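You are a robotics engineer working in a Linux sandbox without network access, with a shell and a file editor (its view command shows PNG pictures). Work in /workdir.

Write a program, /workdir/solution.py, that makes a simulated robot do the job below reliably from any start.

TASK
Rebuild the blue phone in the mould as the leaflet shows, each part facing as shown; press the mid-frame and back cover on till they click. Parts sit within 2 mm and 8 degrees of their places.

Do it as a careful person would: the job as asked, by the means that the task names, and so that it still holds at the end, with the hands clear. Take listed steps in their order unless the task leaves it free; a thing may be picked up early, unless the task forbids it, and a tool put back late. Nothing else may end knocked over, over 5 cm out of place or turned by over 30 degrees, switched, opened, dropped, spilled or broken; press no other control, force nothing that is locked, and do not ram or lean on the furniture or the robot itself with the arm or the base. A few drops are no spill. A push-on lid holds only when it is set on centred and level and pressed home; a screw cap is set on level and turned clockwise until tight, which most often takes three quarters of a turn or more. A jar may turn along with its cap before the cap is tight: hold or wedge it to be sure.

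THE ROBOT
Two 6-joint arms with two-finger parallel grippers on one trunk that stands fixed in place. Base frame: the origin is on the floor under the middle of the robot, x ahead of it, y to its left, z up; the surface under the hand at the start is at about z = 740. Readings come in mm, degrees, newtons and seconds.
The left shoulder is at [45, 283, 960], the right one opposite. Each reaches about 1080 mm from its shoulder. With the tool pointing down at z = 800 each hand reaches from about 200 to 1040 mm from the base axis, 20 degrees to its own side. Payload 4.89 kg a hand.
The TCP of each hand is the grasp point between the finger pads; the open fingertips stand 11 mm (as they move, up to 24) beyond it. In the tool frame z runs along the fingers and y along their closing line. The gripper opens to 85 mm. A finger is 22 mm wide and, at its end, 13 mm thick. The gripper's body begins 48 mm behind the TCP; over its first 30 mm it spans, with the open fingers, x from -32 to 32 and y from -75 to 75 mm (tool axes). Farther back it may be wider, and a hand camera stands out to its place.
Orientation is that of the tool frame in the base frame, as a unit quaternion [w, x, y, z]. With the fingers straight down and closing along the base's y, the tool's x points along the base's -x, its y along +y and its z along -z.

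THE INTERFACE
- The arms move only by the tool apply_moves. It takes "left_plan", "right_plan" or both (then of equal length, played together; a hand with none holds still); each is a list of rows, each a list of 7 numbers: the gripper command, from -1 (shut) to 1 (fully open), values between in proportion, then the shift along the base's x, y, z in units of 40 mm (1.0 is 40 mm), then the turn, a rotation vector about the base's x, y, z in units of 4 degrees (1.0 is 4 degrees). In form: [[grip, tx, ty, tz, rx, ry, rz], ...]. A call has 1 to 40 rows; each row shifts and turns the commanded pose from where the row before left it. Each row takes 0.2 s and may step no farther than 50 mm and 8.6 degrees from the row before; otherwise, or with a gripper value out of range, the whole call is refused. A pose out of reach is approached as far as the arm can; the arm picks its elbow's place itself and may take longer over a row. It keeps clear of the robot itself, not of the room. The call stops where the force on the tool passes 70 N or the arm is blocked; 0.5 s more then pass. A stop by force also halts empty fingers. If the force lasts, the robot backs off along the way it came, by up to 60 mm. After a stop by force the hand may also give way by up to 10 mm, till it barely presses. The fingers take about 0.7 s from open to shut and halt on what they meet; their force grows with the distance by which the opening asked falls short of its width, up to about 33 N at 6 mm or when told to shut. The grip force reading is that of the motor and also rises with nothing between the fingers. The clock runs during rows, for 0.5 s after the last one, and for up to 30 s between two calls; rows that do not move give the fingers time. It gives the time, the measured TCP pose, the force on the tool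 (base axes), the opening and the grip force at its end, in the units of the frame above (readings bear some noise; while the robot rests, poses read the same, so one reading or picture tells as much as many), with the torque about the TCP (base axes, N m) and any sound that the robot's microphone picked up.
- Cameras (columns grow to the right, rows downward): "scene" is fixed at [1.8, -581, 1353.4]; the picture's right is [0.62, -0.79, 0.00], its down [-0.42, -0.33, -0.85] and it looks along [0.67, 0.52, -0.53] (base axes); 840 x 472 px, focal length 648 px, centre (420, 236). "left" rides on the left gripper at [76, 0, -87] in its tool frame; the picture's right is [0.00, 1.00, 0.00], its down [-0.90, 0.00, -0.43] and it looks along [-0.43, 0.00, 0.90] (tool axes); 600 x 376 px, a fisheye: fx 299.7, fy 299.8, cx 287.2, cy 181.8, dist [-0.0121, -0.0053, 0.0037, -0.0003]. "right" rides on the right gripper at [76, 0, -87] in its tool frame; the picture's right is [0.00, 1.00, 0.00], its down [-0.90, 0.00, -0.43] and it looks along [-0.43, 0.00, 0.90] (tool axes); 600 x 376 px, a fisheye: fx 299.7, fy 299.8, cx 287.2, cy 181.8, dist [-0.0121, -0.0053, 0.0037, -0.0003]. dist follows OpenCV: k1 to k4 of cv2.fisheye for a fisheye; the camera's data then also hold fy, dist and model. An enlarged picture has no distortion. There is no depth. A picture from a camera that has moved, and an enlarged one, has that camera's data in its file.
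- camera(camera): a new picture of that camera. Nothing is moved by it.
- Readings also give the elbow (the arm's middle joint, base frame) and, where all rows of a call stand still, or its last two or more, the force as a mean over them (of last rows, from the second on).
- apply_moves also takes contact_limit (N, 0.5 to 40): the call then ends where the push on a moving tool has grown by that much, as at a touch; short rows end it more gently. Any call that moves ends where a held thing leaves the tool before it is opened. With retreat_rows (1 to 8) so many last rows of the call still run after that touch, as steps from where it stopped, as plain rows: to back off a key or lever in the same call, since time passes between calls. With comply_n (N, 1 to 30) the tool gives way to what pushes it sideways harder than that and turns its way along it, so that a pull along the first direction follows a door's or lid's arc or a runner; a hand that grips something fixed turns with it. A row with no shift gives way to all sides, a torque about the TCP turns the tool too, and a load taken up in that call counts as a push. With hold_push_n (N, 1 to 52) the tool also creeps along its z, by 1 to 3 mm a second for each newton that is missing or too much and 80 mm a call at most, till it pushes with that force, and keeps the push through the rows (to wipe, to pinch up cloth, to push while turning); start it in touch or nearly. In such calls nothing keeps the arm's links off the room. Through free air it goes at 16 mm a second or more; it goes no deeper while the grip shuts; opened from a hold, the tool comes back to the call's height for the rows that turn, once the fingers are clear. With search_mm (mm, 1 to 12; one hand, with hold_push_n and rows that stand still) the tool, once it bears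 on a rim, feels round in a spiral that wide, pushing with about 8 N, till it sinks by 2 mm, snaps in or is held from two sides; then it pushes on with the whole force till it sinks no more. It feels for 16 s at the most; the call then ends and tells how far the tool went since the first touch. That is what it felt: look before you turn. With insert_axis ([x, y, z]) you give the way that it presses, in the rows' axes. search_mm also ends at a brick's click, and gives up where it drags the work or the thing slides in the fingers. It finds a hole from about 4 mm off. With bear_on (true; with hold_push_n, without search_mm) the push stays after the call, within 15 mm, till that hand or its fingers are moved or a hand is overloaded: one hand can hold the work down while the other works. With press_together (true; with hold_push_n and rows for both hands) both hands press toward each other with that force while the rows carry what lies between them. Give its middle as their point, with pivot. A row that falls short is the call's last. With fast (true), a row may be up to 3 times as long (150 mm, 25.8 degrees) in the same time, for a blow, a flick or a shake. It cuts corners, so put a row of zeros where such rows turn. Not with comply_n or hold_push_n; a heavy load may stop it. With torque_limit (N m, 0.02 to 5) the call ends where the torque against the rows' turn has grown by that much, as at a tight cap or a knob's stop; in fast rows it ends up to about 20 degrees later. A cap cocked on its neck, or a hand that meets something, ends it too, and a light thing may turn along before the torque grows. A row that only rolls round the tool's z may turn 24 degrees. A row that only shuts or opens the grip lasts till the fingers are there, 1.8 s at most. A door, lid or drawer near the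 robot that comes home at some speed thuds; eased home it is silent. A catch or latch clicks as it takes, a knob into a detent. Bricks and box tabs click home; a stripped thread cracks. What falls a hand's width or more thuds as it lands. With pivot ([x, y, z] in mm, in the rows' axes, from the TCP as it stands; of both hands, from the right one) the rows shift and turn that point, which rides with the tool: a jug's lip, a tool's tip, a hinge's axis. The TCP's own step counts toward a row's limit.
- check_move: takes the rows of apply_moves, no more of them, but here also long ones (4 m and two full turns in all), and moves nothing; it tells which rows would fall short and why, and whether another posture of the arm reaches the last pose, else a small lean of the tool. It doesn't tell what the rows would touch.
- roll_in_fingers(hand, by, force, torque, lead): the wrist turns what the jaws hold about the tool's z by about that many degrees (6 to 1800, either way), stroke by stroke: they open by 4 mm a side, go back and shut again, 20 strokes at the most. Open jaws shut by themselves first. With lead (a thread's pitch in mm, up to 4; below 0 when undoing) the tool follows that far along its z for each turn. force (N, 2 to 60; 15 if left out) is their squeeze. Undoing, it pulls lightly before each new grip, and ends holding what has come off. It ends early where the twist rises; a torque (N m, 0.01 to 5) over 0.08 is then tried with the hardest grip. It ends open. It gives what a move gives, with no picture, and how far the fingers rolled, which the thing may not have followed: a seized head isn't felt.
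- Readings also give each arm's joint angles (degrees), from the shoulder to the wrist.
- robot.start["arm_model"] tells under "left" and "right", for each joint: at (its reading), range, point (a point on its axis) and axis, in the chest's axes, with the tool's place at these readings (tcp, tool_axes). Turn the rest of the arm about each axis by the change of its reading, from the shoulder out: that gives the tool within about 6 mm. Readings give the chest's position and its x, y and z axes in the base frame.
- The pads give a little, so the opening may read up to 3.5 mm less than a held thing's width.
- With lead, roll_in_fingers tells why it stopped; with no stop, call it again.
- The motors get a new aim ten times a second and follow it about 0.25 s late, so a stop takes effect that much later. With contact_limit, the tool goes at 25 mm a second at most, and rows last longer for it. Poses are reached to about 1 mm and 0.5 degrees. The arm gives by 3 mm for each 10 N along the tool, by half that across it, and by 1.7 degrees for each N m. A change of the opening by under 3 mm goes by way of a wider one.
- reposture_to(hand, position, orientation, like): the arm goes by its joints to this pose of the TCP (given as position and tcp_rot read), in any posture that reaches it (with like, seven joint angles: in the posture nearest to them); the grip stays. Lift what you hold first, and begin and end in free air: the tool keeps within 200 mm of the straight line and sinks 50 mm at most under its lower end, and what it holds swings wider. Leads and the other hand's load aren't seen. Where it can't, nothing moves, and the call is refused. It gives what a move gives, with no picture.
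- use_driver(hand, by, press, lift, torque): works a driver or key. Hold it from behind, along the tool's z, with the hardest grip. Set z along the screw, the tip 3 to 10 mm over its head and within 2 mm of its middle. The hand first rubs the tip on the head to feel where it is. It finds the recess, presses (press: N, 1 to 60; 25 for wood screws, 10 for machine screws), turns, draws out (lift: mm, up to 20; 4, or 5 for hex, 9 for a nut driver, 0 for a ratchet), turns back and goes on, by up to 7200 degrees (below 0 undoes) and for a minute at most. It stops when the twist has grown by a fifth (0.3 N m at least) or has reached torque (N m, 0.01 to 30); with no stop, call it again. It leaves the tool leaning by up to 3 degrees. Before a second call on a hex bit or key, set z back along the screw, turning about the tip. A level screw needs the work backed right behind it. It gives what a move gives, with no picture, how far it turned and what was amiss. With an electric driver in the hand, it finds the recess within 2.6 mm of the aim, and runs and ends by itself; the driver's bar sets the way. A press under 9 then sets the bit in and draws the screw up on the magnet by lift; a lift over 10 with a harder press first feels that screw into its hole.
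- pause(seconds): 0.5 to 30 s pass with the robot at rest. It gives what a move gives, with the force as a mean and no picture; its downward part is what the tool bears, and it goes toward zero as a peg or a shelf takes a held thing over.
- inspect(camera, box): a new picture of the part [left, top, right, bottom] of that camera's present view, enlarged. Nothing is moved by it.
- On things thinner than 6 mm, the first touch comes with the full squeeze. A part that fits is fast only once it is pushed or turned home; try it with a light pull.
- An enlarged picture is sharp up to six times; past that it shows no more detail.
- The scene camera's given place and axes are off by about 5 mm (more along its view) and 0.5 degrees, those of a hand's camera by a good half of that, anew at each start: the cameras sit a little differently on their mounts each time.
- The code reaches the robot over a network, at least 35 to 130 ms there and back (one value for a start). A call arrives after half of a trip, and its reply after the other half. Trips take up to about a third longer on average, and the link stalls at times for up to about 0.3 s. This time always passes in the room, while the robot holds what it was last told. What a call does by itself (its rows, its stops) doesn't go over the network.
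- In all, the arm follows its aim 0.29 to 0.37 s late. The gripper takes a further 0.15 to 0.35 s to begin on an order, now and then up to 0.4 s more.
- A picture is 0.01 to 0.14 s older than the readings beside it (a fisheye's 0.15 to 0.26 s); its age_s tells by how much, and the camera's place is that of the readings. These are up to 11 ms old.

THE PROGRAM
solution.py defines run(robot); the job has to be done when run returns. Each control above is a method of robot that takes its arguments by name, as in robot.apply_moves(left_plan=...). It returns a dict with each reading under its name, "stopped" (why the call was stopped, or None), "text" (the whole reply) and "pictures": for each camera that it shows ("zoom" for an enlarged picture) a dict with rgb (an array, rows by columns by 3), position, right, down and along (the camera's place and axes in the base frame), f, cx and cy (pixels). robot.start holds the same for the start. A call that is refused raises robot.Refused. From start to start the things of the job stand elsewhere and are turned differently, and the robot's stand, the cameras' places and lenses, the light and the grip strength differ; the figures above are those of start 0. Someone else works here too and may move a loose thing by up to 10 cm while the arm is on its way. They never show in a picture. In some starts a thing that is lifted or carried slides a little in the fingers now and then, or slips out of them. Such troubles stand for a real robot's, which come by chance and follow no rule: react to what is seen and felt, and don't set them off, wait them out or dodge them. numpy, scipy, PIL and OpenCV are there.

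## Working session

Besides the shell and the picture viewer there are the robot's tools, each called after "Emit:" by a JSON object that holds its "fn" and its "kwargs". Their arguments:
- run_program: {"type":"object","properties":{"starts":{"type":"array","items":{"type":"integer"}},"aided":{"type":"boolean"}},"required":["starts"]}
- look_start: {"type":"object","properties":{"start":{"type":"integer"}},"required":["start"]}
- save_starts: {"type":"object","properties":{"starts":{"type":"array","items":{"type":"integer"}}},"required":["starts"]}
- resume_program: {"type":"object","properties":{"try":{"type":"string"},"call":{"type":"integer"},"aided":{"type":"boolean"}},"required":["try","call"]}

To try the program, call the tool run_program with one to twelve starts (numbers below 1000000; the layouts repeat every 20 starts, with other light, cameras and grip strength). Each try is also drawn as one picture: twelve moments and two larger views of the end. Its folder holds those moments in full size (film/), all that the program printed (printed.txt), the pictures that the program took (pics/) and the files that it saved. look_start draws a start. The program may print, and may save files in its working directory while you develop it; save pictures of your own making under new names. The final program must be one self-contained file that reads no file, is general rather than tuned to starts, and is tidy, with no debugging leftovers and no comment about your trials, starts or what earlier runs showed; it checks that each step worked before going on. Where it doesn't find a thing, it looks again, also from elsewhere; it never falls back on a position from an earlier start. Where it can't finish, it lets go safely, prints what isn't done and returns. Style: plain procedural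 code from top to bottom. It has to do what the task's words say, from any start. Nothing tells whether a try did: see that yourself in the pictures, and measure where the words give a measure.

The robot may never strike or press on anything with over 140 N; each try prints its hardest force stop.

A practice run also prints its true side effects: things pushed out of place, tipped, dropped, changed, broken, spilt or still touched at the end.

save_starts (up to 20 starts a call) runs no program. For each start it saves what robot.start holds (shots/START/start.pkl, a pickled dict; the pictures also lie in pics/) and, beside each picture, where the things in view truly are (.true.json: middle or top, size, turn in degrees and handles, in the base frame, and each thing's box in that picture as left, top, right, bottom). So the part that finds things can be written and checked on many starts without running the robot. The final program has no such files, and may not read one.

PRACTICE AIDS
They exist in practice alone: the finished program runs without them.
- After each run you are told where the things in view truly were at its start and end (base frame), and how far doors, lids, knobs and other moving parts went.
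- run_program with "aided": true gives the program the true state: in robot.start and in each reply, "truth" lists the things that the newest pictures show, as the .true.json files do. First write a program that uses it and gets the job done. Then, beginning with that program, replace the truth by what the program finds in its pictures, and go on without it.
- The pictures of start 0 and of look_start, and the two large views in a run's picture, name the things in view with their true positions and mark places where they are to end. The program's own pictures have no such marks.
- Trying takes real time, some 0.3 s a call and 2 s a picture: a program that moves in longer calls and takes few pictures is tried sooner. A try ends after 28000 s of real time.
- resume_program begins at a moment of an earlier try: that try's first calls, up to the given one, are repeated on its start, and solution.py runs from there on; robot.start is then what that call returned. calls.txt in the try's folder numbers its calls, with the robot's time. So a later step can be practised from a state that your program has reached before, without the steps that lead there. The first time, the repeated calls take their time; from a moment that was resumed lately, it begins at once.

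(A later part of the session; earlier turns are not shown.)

```bash
cd /workdir; cat src/a_geometry.py src/b_models.py
```

```text
"""Rebuilds the blue phone in its mould.

Every thing is modelled as a few coloured prisms. The hand cameras find it by matching drawings of that model and
measure it by fitting the model's edges. Lengths are in mm, angles in degrees, poses are 4 x 4 matrices.
"""
from functools import lru_cache
from types import SimpleNamespace

import cv2
import numpy as np
from numpy.linalg import inv, norm
from scipy.ndimage import gaussian_filter1d
from scipy.optimize import least_squares
from scipy.spatial.transform import Rotation


# ---------------------------------------------------------------- geometry

def pose(shift=(0, 0, 0), turn=(0, 0, 0)):
    matrix = np.eye(4)
    matrix[:3, :3] = Rotation.from_rotvec(turn, degrees=True).as_matrix()
    matrix[:3, 3] = shift
    return matrix


def pose_of(six):
    return pose(six[:3], six[3:])


def six_of(matrix):
    return np.r_[matrix[:3, 3], Rotation.from_matrix(matrix[:3, :3]).as_rotvec(degrees=True)]


def carry(matrix, points):
    return np.asarray(points, float) @ matrix[:3, :3].T + matrix[:3, 3]


def tilt_of(matrix):
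    return np.degrees(np.arccos(np.clip(matrix[2, 2], -1, 1)))


def yaw_of(matrix):
    """Turn about z, read from the y axis so that it serves for parts and for a hand that points down."""
    return np.degrees(np.arctan2(-matrix[0, 1], matrix[1, 1]))


def wrap(angle, period=360):
    return (angle + period / 2) % period - period / 2


def swing(start, end):
    """The shortest turn that takes one direction to another."""
    axis = np.cross(start, end)
    angle = np.degrees(np.arctan2(norm(axis), np.dot(start, end)))
    return pose(turn=angle * (axis / norm(axis) if norm(axis) > 1e-9 else np.array([1., 0, 0])))


def rectangle(x, y, width, length, radius=0):
    angles = np.radians([0, 45, 90] if radius else [45])
    corners = []
    for k, (sx, sy) in enumerate([(1, 1), (-1, 1), (-1, -1), (1, -1)]):
        centre = np.array([x + sx * (width / 2 - radius), y + sy * (length / 2 - radius)])
        corners.append(centre + radius * np.c_[np.cos(angles + k * np.pi / 2), np.sin(angles + k * np.pi / 2)])
    return np.vstack(corners)


def circle(x, y, diameter):
    angles = np.arange(16) * np.pi / 8
    return np.c_[x + diameter / 2 * np.cos(angles), y + diameter / 2 * np.sin(angles)]


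def prism(outline, bottom, top, colour=(0, 0, 0), side=None, sharp=True):
    side = 0.6 * np.array(colour) if side is None else side
    return SimpleNamespace(outline=np.array(outline, float), bottom=bottom, top=top, colour=colour, side=side,
                           sharp=sharp)


def patch(outline, height, colour):
    return prism(outline, height, height + 0.03, colour, colour)


def solid(prisms, spacing=1.0):
    """Faces for casting rays, and sample points along the edges, of a body made of convex prisms."""
    faces, colours, first, points, tangents, corners = [], [], [], [], [], []
    for piece in prisms:
        sides = np.roll(piece.outline, -1, 0) - piece.outline
        lengths = norm(sides, axis=1)
        outward = np.c_[sides[:, 1], -sides[:, 0]] / lengths[:, None]
        first.append(len(faces))
        faces += [(0, 0, 1, piece.top), (0, 0, -1, -piece.bottom)]
        faces += [(*normal, 0, normal @ corner) for normal, corner in zip(outward, piece.outline)]
        colours += [piece.colour, 0.6 * np.array(piece.colour)] + [piece.side] * len(sides)
        for height in [piece.top, piece.bottom] if piece.top - piece.bottom > 0.1 else [piece.top]:
            for corner, side, length in zip(piece.outline, sides, lengths):
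                count = int(length / spacing + 0.7) * piece.sharp
                corners.append((*corner, height))
                points += [(*(corner + side * (i + 0.5) / count), height) for i in range(count)]
                tangents += [(*(side / length), 0)] * count
    faces, corners = np.array(faces, np.float32), np.array(corners)
    middle = (corners.min(0) + corners.max(0)) / 2
    return SimpleNamespace(prisms=prisms, faces=faces, colours=np.array(colours, np.float32), first=np.array(first),
                           owner=np.searchsorted(first, np.arange(len(faces)), 'right') - 1,
                           points=np.array(points), tangents=np.array(tangents), corners=corners, middle=middle,
                           size=np.ptp(corners, axis=0), radius=norm(corners - middle, axis=1).max())


def cast(body, eye, rays, up=(0, 0, 1)):
    """How far each ray goes until it meets the body (inf for a miss), and the colour that it meets, lit from up."""
    light = (1.5 + (body.faces[:, :3] @ up).clip(0)) / (1.5 + body.faces[:, 2].clip(0))
    slope = rays.astype(np.float32) @ body.faces[:, :3].T
    slope[slope == 0] = 1e-9
    reach = (body.faces[:, 3] - body.faces[:, :3] @ eye.astype(np.float32)) / slope
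    entry = np.where(slope < 0, reach, -np.inf)
    enters = np.maximum.reduceat(entry, body.first, axis=1)
    leaves = np.minimum.reduceat(np.where(slope > 0, reach, np.inf), body.first, axis=1)
    enters[(enters > leaves) | (enters < 0)] = np.inf
    face = np.where(body.owner == enters.argmin(1)[:, None], entry, -np.inf).argmax(1)
    return enters.min(1), np.float32(light[:, None] * body.colours)[face]


# ---------------------------------------------------------------- the things
# Each part has its origin in the middle of its underside, x to the right and y toward the mould's arrow.

BLACK, GREY, STEEL, WHITE = (52, 52, 54), (85, 86, 90), (190, 191, 194), (215, 215, 215)
GOLD, COPPER, ORANGE, RED = (215, 185, 105), (195, 140, 100), (215, 100, 45), (195, 55, 50)
PAD, FLOOR, RIM = 6.9, 2.5, 4.07
WALLS = [(-25.8, -25.8, -56.8, 56.8), (25.8, 25.8, -56.8, 56.8), (-25.8, 25.8, -56.8, -56.8), (-25.8, 25.8, 56.8, 56.8),
         (-25.8, 25.8, 41.8, 41.8), (-25.8, 25.8, 13.4, 13.4), (-25.8, 23, -38.6, -38.6), (-23, -23, -38.6, 13.4),
         (23, 23, -38.6, 13.4), (-14.8, -14.8, 41.8, 56.8), (-8.5, -8.5, 45.8, 56.8), (8.5, 8.5, 45.8, 56.8),
         (-8.5, 8.5, 45.8, 45.8), (11.8, 11.8, 42.8, 56.8), (11.8, 25.8, 42.8, 42.8), (-8.8, -8.8, -56.8, -38.6),
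         (13.8, 13.8, -56.8, -38.6), (13.8, 25.8, -44.8, -44.8)]
CORNERS = [(1, 1), (-1, 1), (-1, -1), (1, -1)]

BODIES = {
    'mould': solid(
        [prism(rectangle(0, 0, 94, 170, 5), -9, 0, STEEL, sharp=False),
         prism(rectangle(0, 0, 46, 112, 3.3), 0, PAD, ORANGE),
         patch([(10.92, 68.07), (0, 81.9), (-10.92, 68.07)], 0, RED)]
        + [prism(arm, bottom, top, BLACK, BLACK) for sx, sy in CORNERS
           for thick, bottom, top in ((4.92, 0, 7.5), (2.63, 7.5, 9.2))
           for arm in (rectangle(30.9 * sx, (53.7 + thick / 4) * sy, thick, 16.4 + thick / 2),
                       rectangle((22.7 + thick / 4) * sx, 61.9 * sy, 16.4 + thick / 2, thick))], 3),
    'screen frame': solid(
        [prism(rectangle(0, 0, 56, 118, 4.7), 0, FLOOR, STEEL, BLACK), patch(rectangle(0, -12, 30, 34), FLOOR, GREY),
         patch(rectangle(8, 24, 12, 16), FLOOR, (230, 150, 75))]
        + [prism(rectangle((x0 + x1) / 2, (y0 + y1) / 2, x1 - x0 + 1.1, y1 - y0 + 1.1), FLOOR, RIM, BLACK, BLACK)
           for x0, x1, y0, y1 in WALLS], 3),
    'logic board': solid(
        [prism(rectangle(0, 0, 49.6, 26.4, 1), 0, 0.9, (45, 75, 122)),
         prism(rectangle(-11.57, 0.14, 21.5, 20.6), 0.9, 3.9, STEEL),
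         prism(rectangle(14.48, 5.17, 14.9, 11.9), 0.9, 3.5, COPPER),
         prism(rectangle(14.49, -8.39, 12.1, 5.1), 0.9, 3.3, GOLD, BLACK)], 1.5),
    'camera': solid(
        [prism(rectangle(0, 0, 11.85, 11.85, 0.8), 0.9, 3.6, (68, 68, 70), (125, 125, 120)),
         prism(rectangle(0, 0, 11.85, 11.85, 0.8), 0, 0.9, (225, 130, 50), (85, 58, 38)),
         patch(rectangle(-5.35, 0, 1.1, 10.8), 3.6, (155, 153, 148)),
         patch(rectangle(0, -5.35, 10.8, 1.1), 3.6, (155, 153, 148)),
         prism(circle(0, 0, 7.9), 3.6, 4.8, (45, 45, 46), (45, 45, 46), sharp=False),
         prism(circle(0, 0, 7.2), 4.8, 5.2, (110, 113, 116), (45, 45, 46)),
         patch(circle(0, 0, 5.6), 5.2, (64, 64, 66)), patch(circle(0, 0, 2.2), 5.23, (66, 72, 112))], 0.6),
    'earpiece': solid(
        [prism(rectangle(0, 0, 14.67, 8.63, 1.3), 0, 4, STEEL), patch(rectangle(0, 0, 10, 4, 1.8), 4, BLACK)], 0.6),
    'jack': solid(
        [prism(rectangle(0, -1.55, 8.9, 9.85, 0.5), 0, 4.2, BLACK), prism(rectangle(0, 4.9, 9, 3.1), 0, 1, BLACK),
         prism(rectangle(0, 4.9, 3.4, 3.1), 1, 3.8, (140, 140, 140))]
        + [patch(rectangle(x, -4.08, 1.84, 4.02), 4.2, GOLD) for x in (-2.8, 0, 2.8)], 0.6),
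    'motor': solid(
        [prism(circle(0, 0, 9.67), 0, 3.5, (200, 160, 75), (155, 120, 50)), patch(circle(0, 0, 7.25), 3.5, RED)], 0.6),
    'port board': solid(
        [prism(rectangle(0, 0, 20.6, 16.2, 0.8), 0, 0.9, (55, 122, 68)),
         prism(rectangle(0, -4.42, 8.57, 7.02), 0.9, 3.73, STEEL),
         prism(rectangle(0, 5.39, 11.03, 3.03), 0.9, 2.54, GOLD, BLACK)], 0.7),
    'speaker': solid(
        [prism(rectangle(0, 0, 14.64, 15.86, 1.3), 0, 4.4, BLACK), patch(circle(0, 0, 11.2), 4.4, WHITE),
         patch(circle(0, 0, 6.4), 4.43, (88, 92, 102))], 0.7),
    'battery': solid(
        [prism(rectangle(0, 0, 43.65, 49.45, 1), 0, 4.2, (62, 62, 64)),
         patch(rectangle(0, 21.2, 43.1, 7.04), 4.2, (215, 175, 35)),
         patch(rectangle(13.08, 22.18, 9, 3.47), 4.23, COPPER),
         patch(rectangle(-6.29, -16.57, 21.84, 8.41), 4.2, (170, 170, 170))], 1.5),
    'mid-frame': solid(
        [prism(rectangle(0, 0, 56, 118, 4.1), 0, 5.85, (62, 62, 62)),
         patch(rectangle(-0.19, -4.49, 44.2, 85.3, 1.5), 5.85, STEEL),
         patch(rectangle(-4.69, 41.58, 25.2, 9.1, 1.5), 5.85, STEEL),
         patch(rectangle(11.81, 27.03, 11.85, 13.87, 1), 5.88, GREY),
         patch(rectangle(-4.17, 14, 10.78, 8.79), 5.88, BLACK)], 3),
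    'back cover': solid(
        [prism(rectangle(0, 0, 58.4, 119.6, 5), 0, 8.4, (55, 68, 160)),
         patch(rectangle(18.13, 49.03, 15, 15, 3), 8.4, BLACK), patch(circle(5.44, 51.73, 4.1), 8.4, (225, 222, 195)),
         patch(circle(18.3, 49.2, 9.2), 8.43, GREY), patch(circle(18.3, 49.2, 7), 8.46, (35, 35, 38))], 2),
}

# What is fixed to the bench, in the mould's axes: x, y, width, length and top. The mould's plate is at height 0.
BENCH_HEIGHT, TABLE, BENCH_EDGE, LEAFLET_FOOT = 740, -9, -182, 178
FIXTURES = [(0, 0, 98, 170, 0), (-168, 5.5, 178, 296, -6), (169, 5.5, 178, 217, -6),
            (-122.5, 123.5, 63, 7, 2), (-122.5, 39.3, 64.5, 7, 2), (-213.4, -26.1, 60, 7, 2), (-122.5, -28.4, 45, 7, 2),
            (-213.4, -110.2, 60, 7, 2), (-122.5, -107.8, 45, 7, 2), (-213.5, 77.2, 32, 38, 2), (135.5, 70.6, 38, 20, 2),
            (215.2, 70.6, 9, 9, 2), (112.2, 5.2, 7, 10, 2), (168, 5.2, 11, 7, 2), (224.2, 5.2, 7, 7, 2),
            (130.2, -60, 15, 12, 2), (200, -60, 12, 13, 2), (440, -79, 120, 122, 67), (-450, 80, 124, 150, 25)]

# The leaflet: where each part goes on the screen frame, in order.
SEATS = {'logic board': (0, 27.6, FLOOR), 'camera': (18.8, 49.8, FLOOR), 'earpiece': (0, 51.3, FLOOR),
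         'jack': (-20.3, 49.3, FLOOR), 'motor': (19.8, -50.8, FLOOR), 'port board': (2.5, -47.7, FLOOR),
         'speaker': (-17.3, -47.7, FLOOR), 'battery': (0, -12.6, FLOOR), 'mid-frame': (0, 0, 3.1),
         'back cover': (0, 0, 2.5)}
ORDER, PRESSED = ['screen frame', *SEATS], ['mid-frame', 'back cover']
SYMMETRY = {'earpiece': 180, 'speaker': 180, 'motor': 15}

# How far over its underside the fingertips best hold a part, and how far over its seat it may first come to rest.
GRIP_HEIGHTS = {'logic board': -1, 'port board': -1, 'battery': 0.5, 'mid-frame': 1.2, 'back cover': 2.2}
REST_HEIGHTS = {'screen frame': 0.6, 'mid-frame': 2.4, 'back cover': 3}
```

```bash
cd /workdir; cat src/c_vision.py src/d_motion.py
```

```text
# ---------------------------------------------------------------- vision
# A view is a picture without distortion: rgb, f, centre, the pose of the camera and how far that may be off (play).

TILE = 32
SPINS = np.arange(0, 360, 10)
AZIMUTHS = {0: 1, 15: 6, 30: 12, 45: 16, 60: 20, 75: 22, 90: 24, 110: 16, 130: 14, 150: 8, 180: 1}
ASPECTS = [pose(turn=(180, 0, 0)) @ pose(turn=(lean * np.cos(a), lean * np.sin(a), 0))
           for lean, count in AZIMUTHS.items() for a in np.arange(count) * 2 * np.pi / count]
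TURNS = np.array([[(pose(turn=(0, 0, spin)) @ aspect)[:3, :3] for spin in SPINS] for aspect in ASPECTS])


def pixels(view, points):
    """Pixels of points that are given in the camera's axes."""
    return view.centre + view.f * points[..., :2] / points[..., 2:]


def sample(image, spots):
    spots = spots.astype(np.float32)
    return cv2.remap(image, spots[..., 0], spots[..., 1], cv2.INTER_LINEAR, borderMode=cv2.BORDER_REPLICATE)


def in_picture(view, spots, border=2):
    return ((spots > border) & (spots < np.array(view.rgb.shape[1::-1]) - 1 - border)).all(-1)


def grid_rays(count, pitch):
    steps = (np.arange(count) - (count - 1) / 2) * pitch
    return np.dstack([*np.meshgrid(steps, steps), np.ones((count, count))])


def tones(rgb):
    """Brightness and two hues, each of which hardly depends on the exposure but for an offset."""
    red, green, blue = np.moveaxis(rgb, -1, 0)
    total = red + green + blue + 40
    return np.stack([np.log(total), 2.2 * (red - blue) / total, 2.2 * (2 * green - red - blue) / total], -1)


def edge_field(tone):
    """Edge directions as doubled angles, so that it doesn't matter which side is the brighter."""
    down, across = np.gradient(tone, axis=(-3, -2))
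    xx, yy, xy = (across ** 2).sum(-1), (down ** 2).sum(-1), (across * down).sum(-1)
    return np.stack([xx - yy, 2 * xy], -1) / (xx + yy + 0.012)[..., None]


def pixel_size(body):
    return 2 * body.radius / (TILE - 4)


@lru_cache(maxsize=None)
def drawing(name, aspect):
    """The body seen from one aspect, at twice the size of a tile; the fourth channel is its cover."""
    body, distance = BODIES[name], 280.0
    eye = inv(pose((0, 0, distance)) @ ASPECTS[aspect] @ pose(-body.middle))
    rays = grid_rays(2 * TILE, pixel_size(body) / 2 / distance).reshape(-1, 3)
    up = -eye[:3, 2] if eye[2, 2] > -0.6 else (0, 0, 1)
    depth, colour = cast(body, eye[:3, 3], rays @ eye[:3, :3].T, up)
    return (np.c_[colour, np.ones(len(rays))] * np.isfinite(depth)[:, None]).reshape(2 * TILE, -1, 4).astype(np.float32)


def templates(name, chosen):
    tiles = []
    for aspect, spin in chosen:
        turn = cv2.getRotationMatrix2D((TILE - 0.5, TILE - 0.5), -float(SPINS[spin]), 1)
        turned = cv2.warpAffine(drawing(name, aspect), turn, (2 * TILE, 2 * TILE))
        tiles.append(cv2.GaussianBlur(cv2.resize(turned, (TILE, TILE), interpolation=cv2.INTER_AREA), (3, 3), 0.6))
    tiles = np.array(tiles)
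    cover = tiles[..., 3:]
    tone = tones(tiles[..., :3] + (1 - cover) * np.float32([150, 110, 150]))
    edges = edge_field(tone).reshape(len(tiles), -1)
    mask = (cover > 0.8).reshape(len(tiles), -1).astype(np.float32)
    mask /= np.maximum(mask.sum(1, keepdims=True), 1)
    tone = tone.reshape(len(tiles), -1, 3)
    mean = np.einsum('kp,kpc->kc', mask, tone)
    tone = tone - mean[:, None]
    return SimpleNamespace(mask=mask, mean=mean, tone=(tone * mask[..., None]).reshape(len(tiles), -1),
                           spread=np.einsum('kp,kpc->k', mask, tone ** 2),
                           area=np.minimum(1, 4 * cover.sum((1, 2, 3)) / drawing(name, 0)[..., 3].sum()),
                           edges=edges / (edges ** 2).sum(1, keepdims=True))


def likeness(tone, edges, places, drawn):
    """How well each template matches the picture with its corner at each place."""
    windows = np.lib.stride_tricks.sliding_window_view
    scores = []
    for start in range(0, len(places), 1500):
        rows, columns = places[start:start + 1500].T
        seen = windows(tone, (TILE, TILE, 3))[rows, columns].reshape(len(rows), -1, 3)
        mean = np.stack([np.ascontiguousarray(seen[..., c]) @ drawn.mask.T for c in range(3)], -1)
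        spread = (seen ** 2).sum(-1) @ drawn.mask.T - (mean ** 2).sum(-1)
        pattern = (2 * seen.reshape(len(rows), -1) @ drawn.tone.T + 0.02) / (spread + drawn.spread + 0.03)
        outline = windows(edges, (TILE, TILE, 2))[rows, columns].reshape(len(rows), -1) @ drawn.edges.T
        off = ((mean - drawn.mean) ** 2 * np.float32([0.5, 2, 2])).sum(-1)
        scores.append(0.5 * pattern + 0.6 * outline - 0.6 * off / (1 + off) - 0.3 * (1 - drawn.area))
    return np.vstack(scores)


def search(view, name, point, radius, lean, count, handicap=None):
    """The likeliest poses, with their scores, of a thing within radius of point and tilted by up to lean.

    The function handicap tells how much less likely the thing is along rays from the camera.
    """
    body = BODIES[name]
    toward = carry(inv(view.camera), point)
    distance, gaze = norm(toward), swing([0, 0, 1], toward)
    pitch = pixel_size(body) / distance
    span = 2 * int(radius / pixel_size(body)) + TILE + 2
    rays = grid_rays(span, pitch)
    spots = pixels(view, carry(gaze, rays))
    tone = tones(sample(cv2.GaussianBlur(view.rgb, (0, 0), 0.65 * pitch * view.f), spots))
    edges = edge_field(tone)
    gaze = view.camera @ gaze
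    chosen = np.argwhere(TURNS[..., 2] @ gaze[2, :3] >= np.cos(np.radians(lean)))
    inner = (slice(TILE // 2, 1 - TILE // 2),) * 2
    busy = cv2.blur(norm(edges, axis=-1), (TILE * 3 // 4,) * 2)[inner] > 0.12
    places = np.argwhere(busy & in_picture(view, spots)[inner])
    if not len(places):
        return []
    rays = (rays[inner] - (pitch / 2, pitch / 2, 0)) @ gaze[:3, :3].T
    odds = np.zeros(rays.shape[:2]) if handicap is None else -handicap(gaze[:3, 3], rays)
    if len(places) > 1500:
        places = places[places.sum(1) % 2 == 0]
        flat = chosen[np.argsort(-abs(TURNS[tuple(chosen.T)][:, :, 2] @ gaze[2, :3]))]
        rough = likeness(tone, edges, places, templates(name, np.r_[flat[:72], flat[72::len(flat) // 30]]))
        places = places[np.argsort(-rough.max(1) - odds[tuple(places.T)])[:500]]
    scores = likeness(tone, edges, places, templates(name, chosen)) + odds[tuple(places.T)][:, None]
    found = []
    for _ in range(count):
        place, k = np.unravel_index(scores.argmax(), scores.shape)
        ray = rays[tuple(places[place])]
        guess = pose(gaze[:3, 3] + ray * (point[2] - gaze[2, 3]) / ray[2])
        guess[:3, :3] = gaze[:3, :3] @ TURNS[tuple(chosen[k])]
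        found.append((scores[place, k], guess @ pose(-body.middle)))
        alike = (TURNS[tuple(chosen.T)] * TURNS[tuple(chosen[k])]).sum((1, 2)) > 1 + 2 * np.cos(np.radians(25))
        scores[np.ix_(norm(places - places[place], axis=1) < TILE / 4, alike | (radius > 60))] = -9
    return found


def hidden(points, blockers):
    """Which points, in the camera's axes, lie behind one of the blockers, which are bodies with their poses there."""
    behind = np.zeros(len(points), bool)
    for body, place in blockers:
        eye = inv(place)
        behind |= cast(body, eye[:3, 3], points @ eye[:3, :3].T)[0] < 0.999
    return behind


def visible_edges(view, body, seen, blockers):
    """The edge points that show from the camera, with the step in colour across each (zero on the outline)."""
    eye, up = inv(seen)[:3, 3], (view.camera @ seen)[2, :3]
    rays = body.points - eye
    distance = norm(rays, axis=1)
    rays /= distance[:, None]
    across = np.cross(rays, body.tangents)
    across /= norm(across, axis=1)[:, None] + 1e-9
    (depth_a, colour_a), (depth_b, colour_b) = (cast(body, eye, rays + side * across / distance[:, None], up)
                                                for side in (0.12, -0.12))
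    outline = np.isinf(depth_a) != np.isinf(depth_b)
    step = np.where(outline[:, None], 0, colour_a - colour_b)
    shows = (np.minimum(depth_a, depth_b) > distance - 1) & (outline | (norm(step, axis=1) > 12))
    shows &= ~hidden(carry(seen, body.points), blockers)
    return body.points[shows], across[shows], step[shows] / (norm(step[shows], axis=1)[:, None] + 1e-9)


def match_edges(view, seen, edges, reach):
    """Looks within reach of each model edge for one in the picture; gives their offsets, weights and derivatives."""
    points, across, step = edges
    if not len(points):
        return np.zeros(0), np.zeros(0), np.zeros((0, 7))
    local = carry(seen, points)
    spots = pixels(view, local)
    normals = pixels(view, carry(seen, points + 0.01 * across)) - spots
    normals /= norm(normals, axis=1)[:, None] + 1e-12
    scale = view.f / local[:, 2]
    limit = max(2.0, reach * scale.mean())
    pitch = max(0.5, limit / 14)
    steps = np.arange(-20, 21) * pitch
    profile = sample(view.smooth, spots[:, None] + steps[:, None] * normals[:, None])
    slope = 3 * gaussian_filter1d(profile, 1.5, axis=1, order=1)
    strength = np.where(step.any(1)[:, None], np.einsum('nsc,nc->ns', slope, step), 0.7 * norm(slope, axis=2))
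    middle = strength[:, 1:-1]
    peaks = np.sqrt(np.maximum(middle, 0)) * (middle >= strength[:, :-2]) * (middle > strength[:, 2:])
    peaks *= (abs(steps[1:-1]) <= limit) * np.exp(-0.5 * (steps[1:-1] / limit) ** 2)
    rows, best = np.arange(len(points)), peaks.argmax(1)
    before, top, after = (strength[rows, best + k] for k in range(3))
    offsets = (steps[best + 1] + pitch * np.clip(0.5 * (before - after) / (before - 2 * top + after - 1e-9), -1, 1))
    weights = np.clip((peaks[rows, best] ** 2 - 2) / 12, 0, 1)
    push = np.c_[normals, -(normals * local[:, :2]).sum(1) / local[:, 2]] @ seen[:3, :3]
    slopes = np.c_[push, np.radians(np.cross(points, push)), (push * points).sum(1)]
    inside = in_picture(view, spots, 4)
    return (offsets / scale)[inside], weights[inside], slopes[inside]


def fit(views, name, guess, doubt, reach, blockers=()):
    """Fits a thing's edges to some views, from a guessed pose with the covariance doubt (in the thing's axes).

    The pose holds for the last view's camera; the others may be off by their play, and the model by a little in size.
    Also gives the share of the visible edges that the pictures bear out (support) and how well the colours match.
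    """
    body, place, size = BODIES[name], guess, 4 + 3 * len(views)
    blocked = [[(other, inv(view.camera) @ at) for other, at in [*blockers, *view.fingers]] for view in views]
    belief = np.eye(size) / views[0].play ** 2
    belief[:6, :6], belief[6, 6] = inv(doubt), (body.radius / 0.04) ** 2
    shifts, supports, edges, swell = np.zeros((len(views), 3)), np.zeros(len(views)), {}, 0
    for stage in range(9):
        rows = []
        for i, view in enumerate(views):
            seen = inv(view.camera) @ place @ pose(shifts[i])
            fine = max(0.25, 2 * seen[2, 3] / view.f)
            width = fine * max(1, reach / fine) ** max(0, 1 - stage / 6)
            if stage % 3 == 0:
                edges[i] = visible_edges(view, body, seen, blocked[i])
            offsets, weights, slopes = match_edges(view, seen, edges[i], width)
            misses = (offsets - swell * slopes[:, 6]) / (0.6 * fine)
            supports[i] = weights @ np.exp(-0.5 * misses ** 2) / max(len(offsets), 12)
            slopes = np.hstack([slopes] + [slopes[:, :3] * (i == k) for k in range(len(views) - 1)])
            rows.append(np.c_[offsets / width, weights * 40 / max(40, len(offsets)), slopes / width])
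        rows = np.vstack(rows)
        offsets, weights, slopes = rows[:, 0], rows[:, 1], rows[:, 2:]
        pull = belief @ np.r_[six_of(inv(place) @ guess), 0, -shifts[:-1].ravel()]
        change = np.zeros(size)
        for _ in range(3):
            trust = 25 * weights / (1 + ((offsets - slopes @ change) / 0.3) ** 2)
            information = slopes.T @ (trust[:, None] * slopes) + belief
            change = np.linalg.solve(information, slopes.T @ (trust * offsets) + pull)
        place, swell = place @ pose_of(change[:6]), change[6]
        shifts[:-1] += change[7:].reshape(-1, 3)
    colours = [colour_match(view, body, inv(view.camera) @ place @ pose(shift), others)
               for view, shift, others in zip(views, shifts, blocked)]
    return SimpleNamespace(pose=place, support=supports.mean(), colour=np.mean(colours), views=views)


def colour_match(view, body, seen, blockers):
    """How well the body's colours match the picture where it should show, from about 0 to 1."""
    toward = carry(seen, body.middle)
    rays = carry(swing([0, 0, 1], toward), grid_rays(48, body.radius / 23 / norm(toward)).reshape(-1, 3))
    eye = inv(seen)
    depth, colour = cast(body, eye[:3, 3], rays @ eye[:3, :3].T, (view.camera @ seen)[2, :3])
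    shows = np.isfinite(depth) & in_picture(view, pixels(view, rays))
    shows[shows] = ~hidden(rays[shows] * depth[shows, None], blockers)
    if shows.sum() < 20:
        return 0.0
    expected, found = tones(colour[shows]), tones(sample(view.smooth, pixels(view, rays[shows])[None])[0])
    off = ((expected.mean(0) - found.mean(0)) ** 2 @ [0.5, 2, 2])
    expected, found = expected - expected.mean(0), found - found.mean(0)
    pattern = (2 * (expected * found).sum(1).mean() + 0.03) / ((expected ** 2 + found ** 2).sum(1).mean() + 0.03)
    return pattern - off / (1 + off)


def spread(shift, turn):
    return np.diag(np.r_[np.broadcast_to(shift, 3), np.broadcast_to(turn, 3)] ** 2.0)


def merit(result):
    return result.support + result.colour


def crossing(views, points):
    """Where the rays from the views' cameras through these points come closest, and by how much each misses it."""
    rays = [point - view.camera[:3, 3] for view, point in zip(views, points)]
    across = [1.0001 * np.eye(3) - np.outer(ray, ray) / (ray @ ray) for ray in rays]
    middle = np.linalg.solve(sum(across), sum(matrix @ point for matrix, point in zip(across, points)))
    return middle, [matrix @ (middle - point) for matrix, point in zip(across, points)]


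def recognise(views, name, point, radius, lean, blockers=()):
    """The best fit of a thing near a point, or None where nothing of the kind shows."""
    body, fits = BODIES[name], []
    roughs = [[fit([view], name, guess, spread(6, 12), 1.3 * pixel_size(body))
               for _, guess in search(view, name, point, radius, lean, 3)] for view in views]
    if not all(roughs):
        return None
    for i, rough in [(i, rough) for i in range(len(views)) for rough in roughs[i]]:
        middles = [carry((rough if k == i else max(roughs[k], key=merit)).pose, body.middle) for k in range(len(views))]
        middle, misses = crossing(views, middles)
        agreeing = [SimpleNamespace(**{**vars(view), 'camera': pose(miss.clip(-2.5, 2.5)) @ view.camera})
                    for view, miss in zip(views, misses)]
        fits.append(fit(agreeing, name, pose(middle - middles[i]) @ rough.pose, spread(2, 10), 1.5, blockers))
    best = max(fits, key=merit)
    fits += [fit(best.views, name, best.pose @ pose(turn=(0, 0, spin)), spread(2, 10), 1.5, blockers)
             for spin in (90, 180, 270)]
    return max(fits, key=merit)


# ---------------------------------------------------------------- the hands
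# A hand's aim is the pose that it was last sent to, which is closer to the truth than a single reading.

DOWN = pose(turn=(0, 180, 0))
WRIST_RANGE, CLEAR_HEIGHT = 165, 105
world = SimpleNamespace()


class Trouble(Exception):
    """A step can't be finished."""


def reading(side):
    w, x, y, z = world.reply[side + '_tcp_rot']
    return pose(world.reply[side + '_position'], Rotation.from_quat([x, y, z, w]).as_rotvec(degrees=True))


def new_hand(side):
    lens = world.reply['pictures'][side]
    axes = Rotation.from_matrix(np.c_[lens['right'], lens['down'], lens['along']]).as_rotvec(degrees=True)
    opening = world.reply[side + '_opening']
    return SimpleNamespace(side=side, sign=1 if side == 'left' else -1, aim=reading(side), asked=min(opening, 85),
                           opening=opening, lens=lens, mount=inv(reading(side)) @ pose(lens['position'], axes))


def tip_length(opening):
    """How far the fingertips stand beyond the TCP."""
    return np.sqrt(57.15 ** 2 - (opening / 2 - 5.4) ** 2) - 32.5


def upright(position, yaw):
    return pose(position, (0, 0, yaw)) @ DOWN


def easy_yaw(hand, position):
    """The yaw at which the wrist is in the middle of its range."""
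    x, y = position[0] - 60, position[1] - 420 * hand.sign
    return np.degrees(np.arctan2(y, x) + hand.sign * np.arcsin(min(1, 127 / np.hypot(x, y))))


def wrist_turn(hand, tool):
    return wrap(yaw_of(tool) - easy_yaw(hand, tool[:3, 3]))


def line(hand, start, end, stride):
    """Poses along a straight line, turning the way that keeps the wrist within its range."""
    yaws = [easy_yaw(hand, tool[:3, 3]) + wrist_turn(hand, tool) for tool in (start, end)]
    leans = [six_of(pose(turn=(0, 0, -yaw)) @ tool @ DOWN)[3:] for yaw, tool in zip(yaws, (start, end))]
    turn = abs(yaws[1] - yaws[0]) + norm(leans[1] - leans[0])
    count = int(max(norm(end[:3, 3] - start[:3, 3]) / stride, turn / 8) + 0.999)
    steps = [np.linspace(*ends, count + 1)[1:] for ends in ((start[:3, 3], end[:3, 3]), yaws, leans)]
    return [pose(position, (0, 0, yaw)) @ pose(turn=lean) @ DOWN for position, yaw, lean in zip(*steps)]


def path_through(hand, poses, stride):
    return [hand.aim] + [tool for ends in zip([hand.aim, *poses], poses) for tool in line(hand, *ends, stride)]


def play(hand, rows, **options):
    """Runs rows with the present grip, and gives the reason if they were stopped."""
    grip = np.clip(hand.asked / 42.5 - 1, -1, 1)
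    for first in range(0, len(rows), 40):
        plan = [[float(grip), *map(float, row)] for row in rows[first:first + 40]]
        world.reply = world.robot.apply_moves(**{hand.side + '_plan': plan}, **options)
        world.sounds += str(world.reply.get('heard') or '')
        if world.reply['stopped']:
            break
    hand.opening = world.reply[hand.side + '_opening']
    return world.reply['stopped']


def move(hand, *poses, stride=45, rest=1, **options):
    """Goes through the poses in turn, and gives the reason if it was stopped on the way."""
    path = path_through(hand, poses, stride)
    rows = [[*(after - before)[:3, 3] / 40, *six_of(after @ inv(before))[3:] / 4]
            for before, after in zip(path, path[1:])]
    stopped = play(hand, rows + [[0] * 6] * rest, **options)
    error = six_of(inv(poses[-1]) @ reading(hand.side))
    astray = stopped or norm(error[:3]) > 4 or norm(error[3:]) > 1.5
    hand.aim = reading(hand.side) if astray else poses[-1] @ pose_of(0.15 * error)
    return stopped


def set_opening(hand, opening):
    hand.asked = opening
    play(hand, [[0] * 6] * 3)


def touch(hand, goal, stride=1.0):
    """Goes gently toward a pose until something is met, and gives the distance by which it fell short."""
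    way = goal[:3, 3] - hand.aim[:3, 3]
    way /= norm(way)
    if not move(hand, goal, stride=stride, rest=2, contact_limit=3):
        return 0
    short = max(0.01, (goal[:3, 3] - hand.aim[:3, 3]) @ way)
    hand.aim = pose(-short * way) @ goal
    return short


def back_off(hand, distance):
    return move(hand, hand.aim @ pose((0, 0, -distance)), stride=10)


def raised(place, rise):
    return pose((0, 0, rise)) @ place


def turning_points(start, end):
    """The poses between which the hand turns, well away from the leaflet."""
    return [pose(-max(0, on_bench(tool[:3, 3])[1] - 110) * world.mould[:3, 1]) @ tool for tool in (start, end)]


def travel(hand, goal):
    """Goes up, across and down."""
    above = [raised(tool, max(0, world.mould[2, 3] + CLEAR_HEIGHT - tool[2, 3])) for tool in (hand.aim, goal)]
    return move(hand, above[0], *turning_points(*above), above[1], goal, rest=2)


def on_bench(points):
    """Points of the base frame in the mould's axes."""
    return carry(inv(world.mould), points)


def rest_pose(hand):
    return upright((450, 600 * hand.sign, 1050), 0)


def change_hands():
    travel(world.hand, rest_pose(world.hand))
    world.hand, world.idle = world.idle, world.hand


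def hand_for(point):
    if point[1] * world.hand.sign < -110:
        change_hands()
    return world.hand


def square_yaw(hand, point):
    """The easiest yaw that is square to the mould."""
    return easy_yaw(hand, point) + wrap(yaw_of(world.mould) - easy_yaw(hand, point), 90)


def finger_bodies(hand):
    """The fingers as they hide things from the camera, with some margin."""
    shape = [(-0.15, -0.3), (8.5, -0.3), (18, 14), (42, 65), (-0.15, 65)]
    finger = solid([prism(shape, -12, 12)], 100)
    lying = np.array([[0, 0, -1, 0], [1, 0, 0, hand.opening / 2], [0, -1, 0, tip_length(hand.opening)], [0, 0, 0, 1]])
    return [(finger, hand.aim @ pose(turn=(0, 0, half)) @ lying) for half in (0, 180)]


def look(hand, point, radius):
    """An enlarged view of what lies within radius of a point."""
    camera, lens = hand.aim @ hand.mount, hand.lens
    toward = carry(inv(camera), point)
    matrix = np.array([[lens['f'], 0, lens['cx']], [0, lens['fy'], lens['cy']], [0, 0, 1]])
    centre = cv2.fisheye.projectPoints(toward.reshape(1, 1, 3), np.zeros(3), np.zeros(3), matrix,
                                       np.array(lens['dist'], float))[0].ravel()
    size = np.array(lens['rgb'].shape[1::-1])
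    half = int(np.clip(lens['f'] * np.arctan(radius / norm(toward)), 48, size[1] / 2))
    u, v = np.clip(centre, half, size - half).astype(int).tolist()
    zoom = world.robot.inspect(camera=hand.side, box=[u - half, v - half, u + half, v + half])['pictures']['zoom']
    rgb = zoom['rgb'].astype(np.float32)
    return SimpleNamespace(rgb=rgb, smooth=cv2.GaussianBlur(rgb, (0, 0), 0.8), f=zoom['f'], camera=camera,
                           centre=np.array([zoom['cx'], zoom['cy']]) - 0.5, play=0.9, fingers=finger_bodies(hand))


def viewpoint(hand, point, yaw, distance, slant):
    """The pose of the hand, pointing down, whose camera sees a point at this distance and slant."""
    tool = upright(point, yaw)
    camera = distance * np.array([np.sin(np.radians(slant)), 0, -np.cos(np.radians(slant))])
    return tool @ pose(camera - hand.mount[:3, 3])


def view_from(hand, point, radius, yaw, distance, slant):
    hand.asked = 85
    travel(hand, viewpoint(hand, point, yaw, distance, slant))
    return look(hand, point, radius)


def close_views(point, radius, attempt):
    """Two views of a point from well apart, and from elsewhere at the next attempt."""
    hand = hand_for(point)
    turns = np.array((60, -60) if wrist_turn(hand, hand.aim) > 0 else (-60, 60)) + wrap(50 * attempt, 150)
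    return [view_from(hand, point, radius, easy_yaw(hand, point) + turn, 205 + radius / 2, 25) for turn in turns]
```

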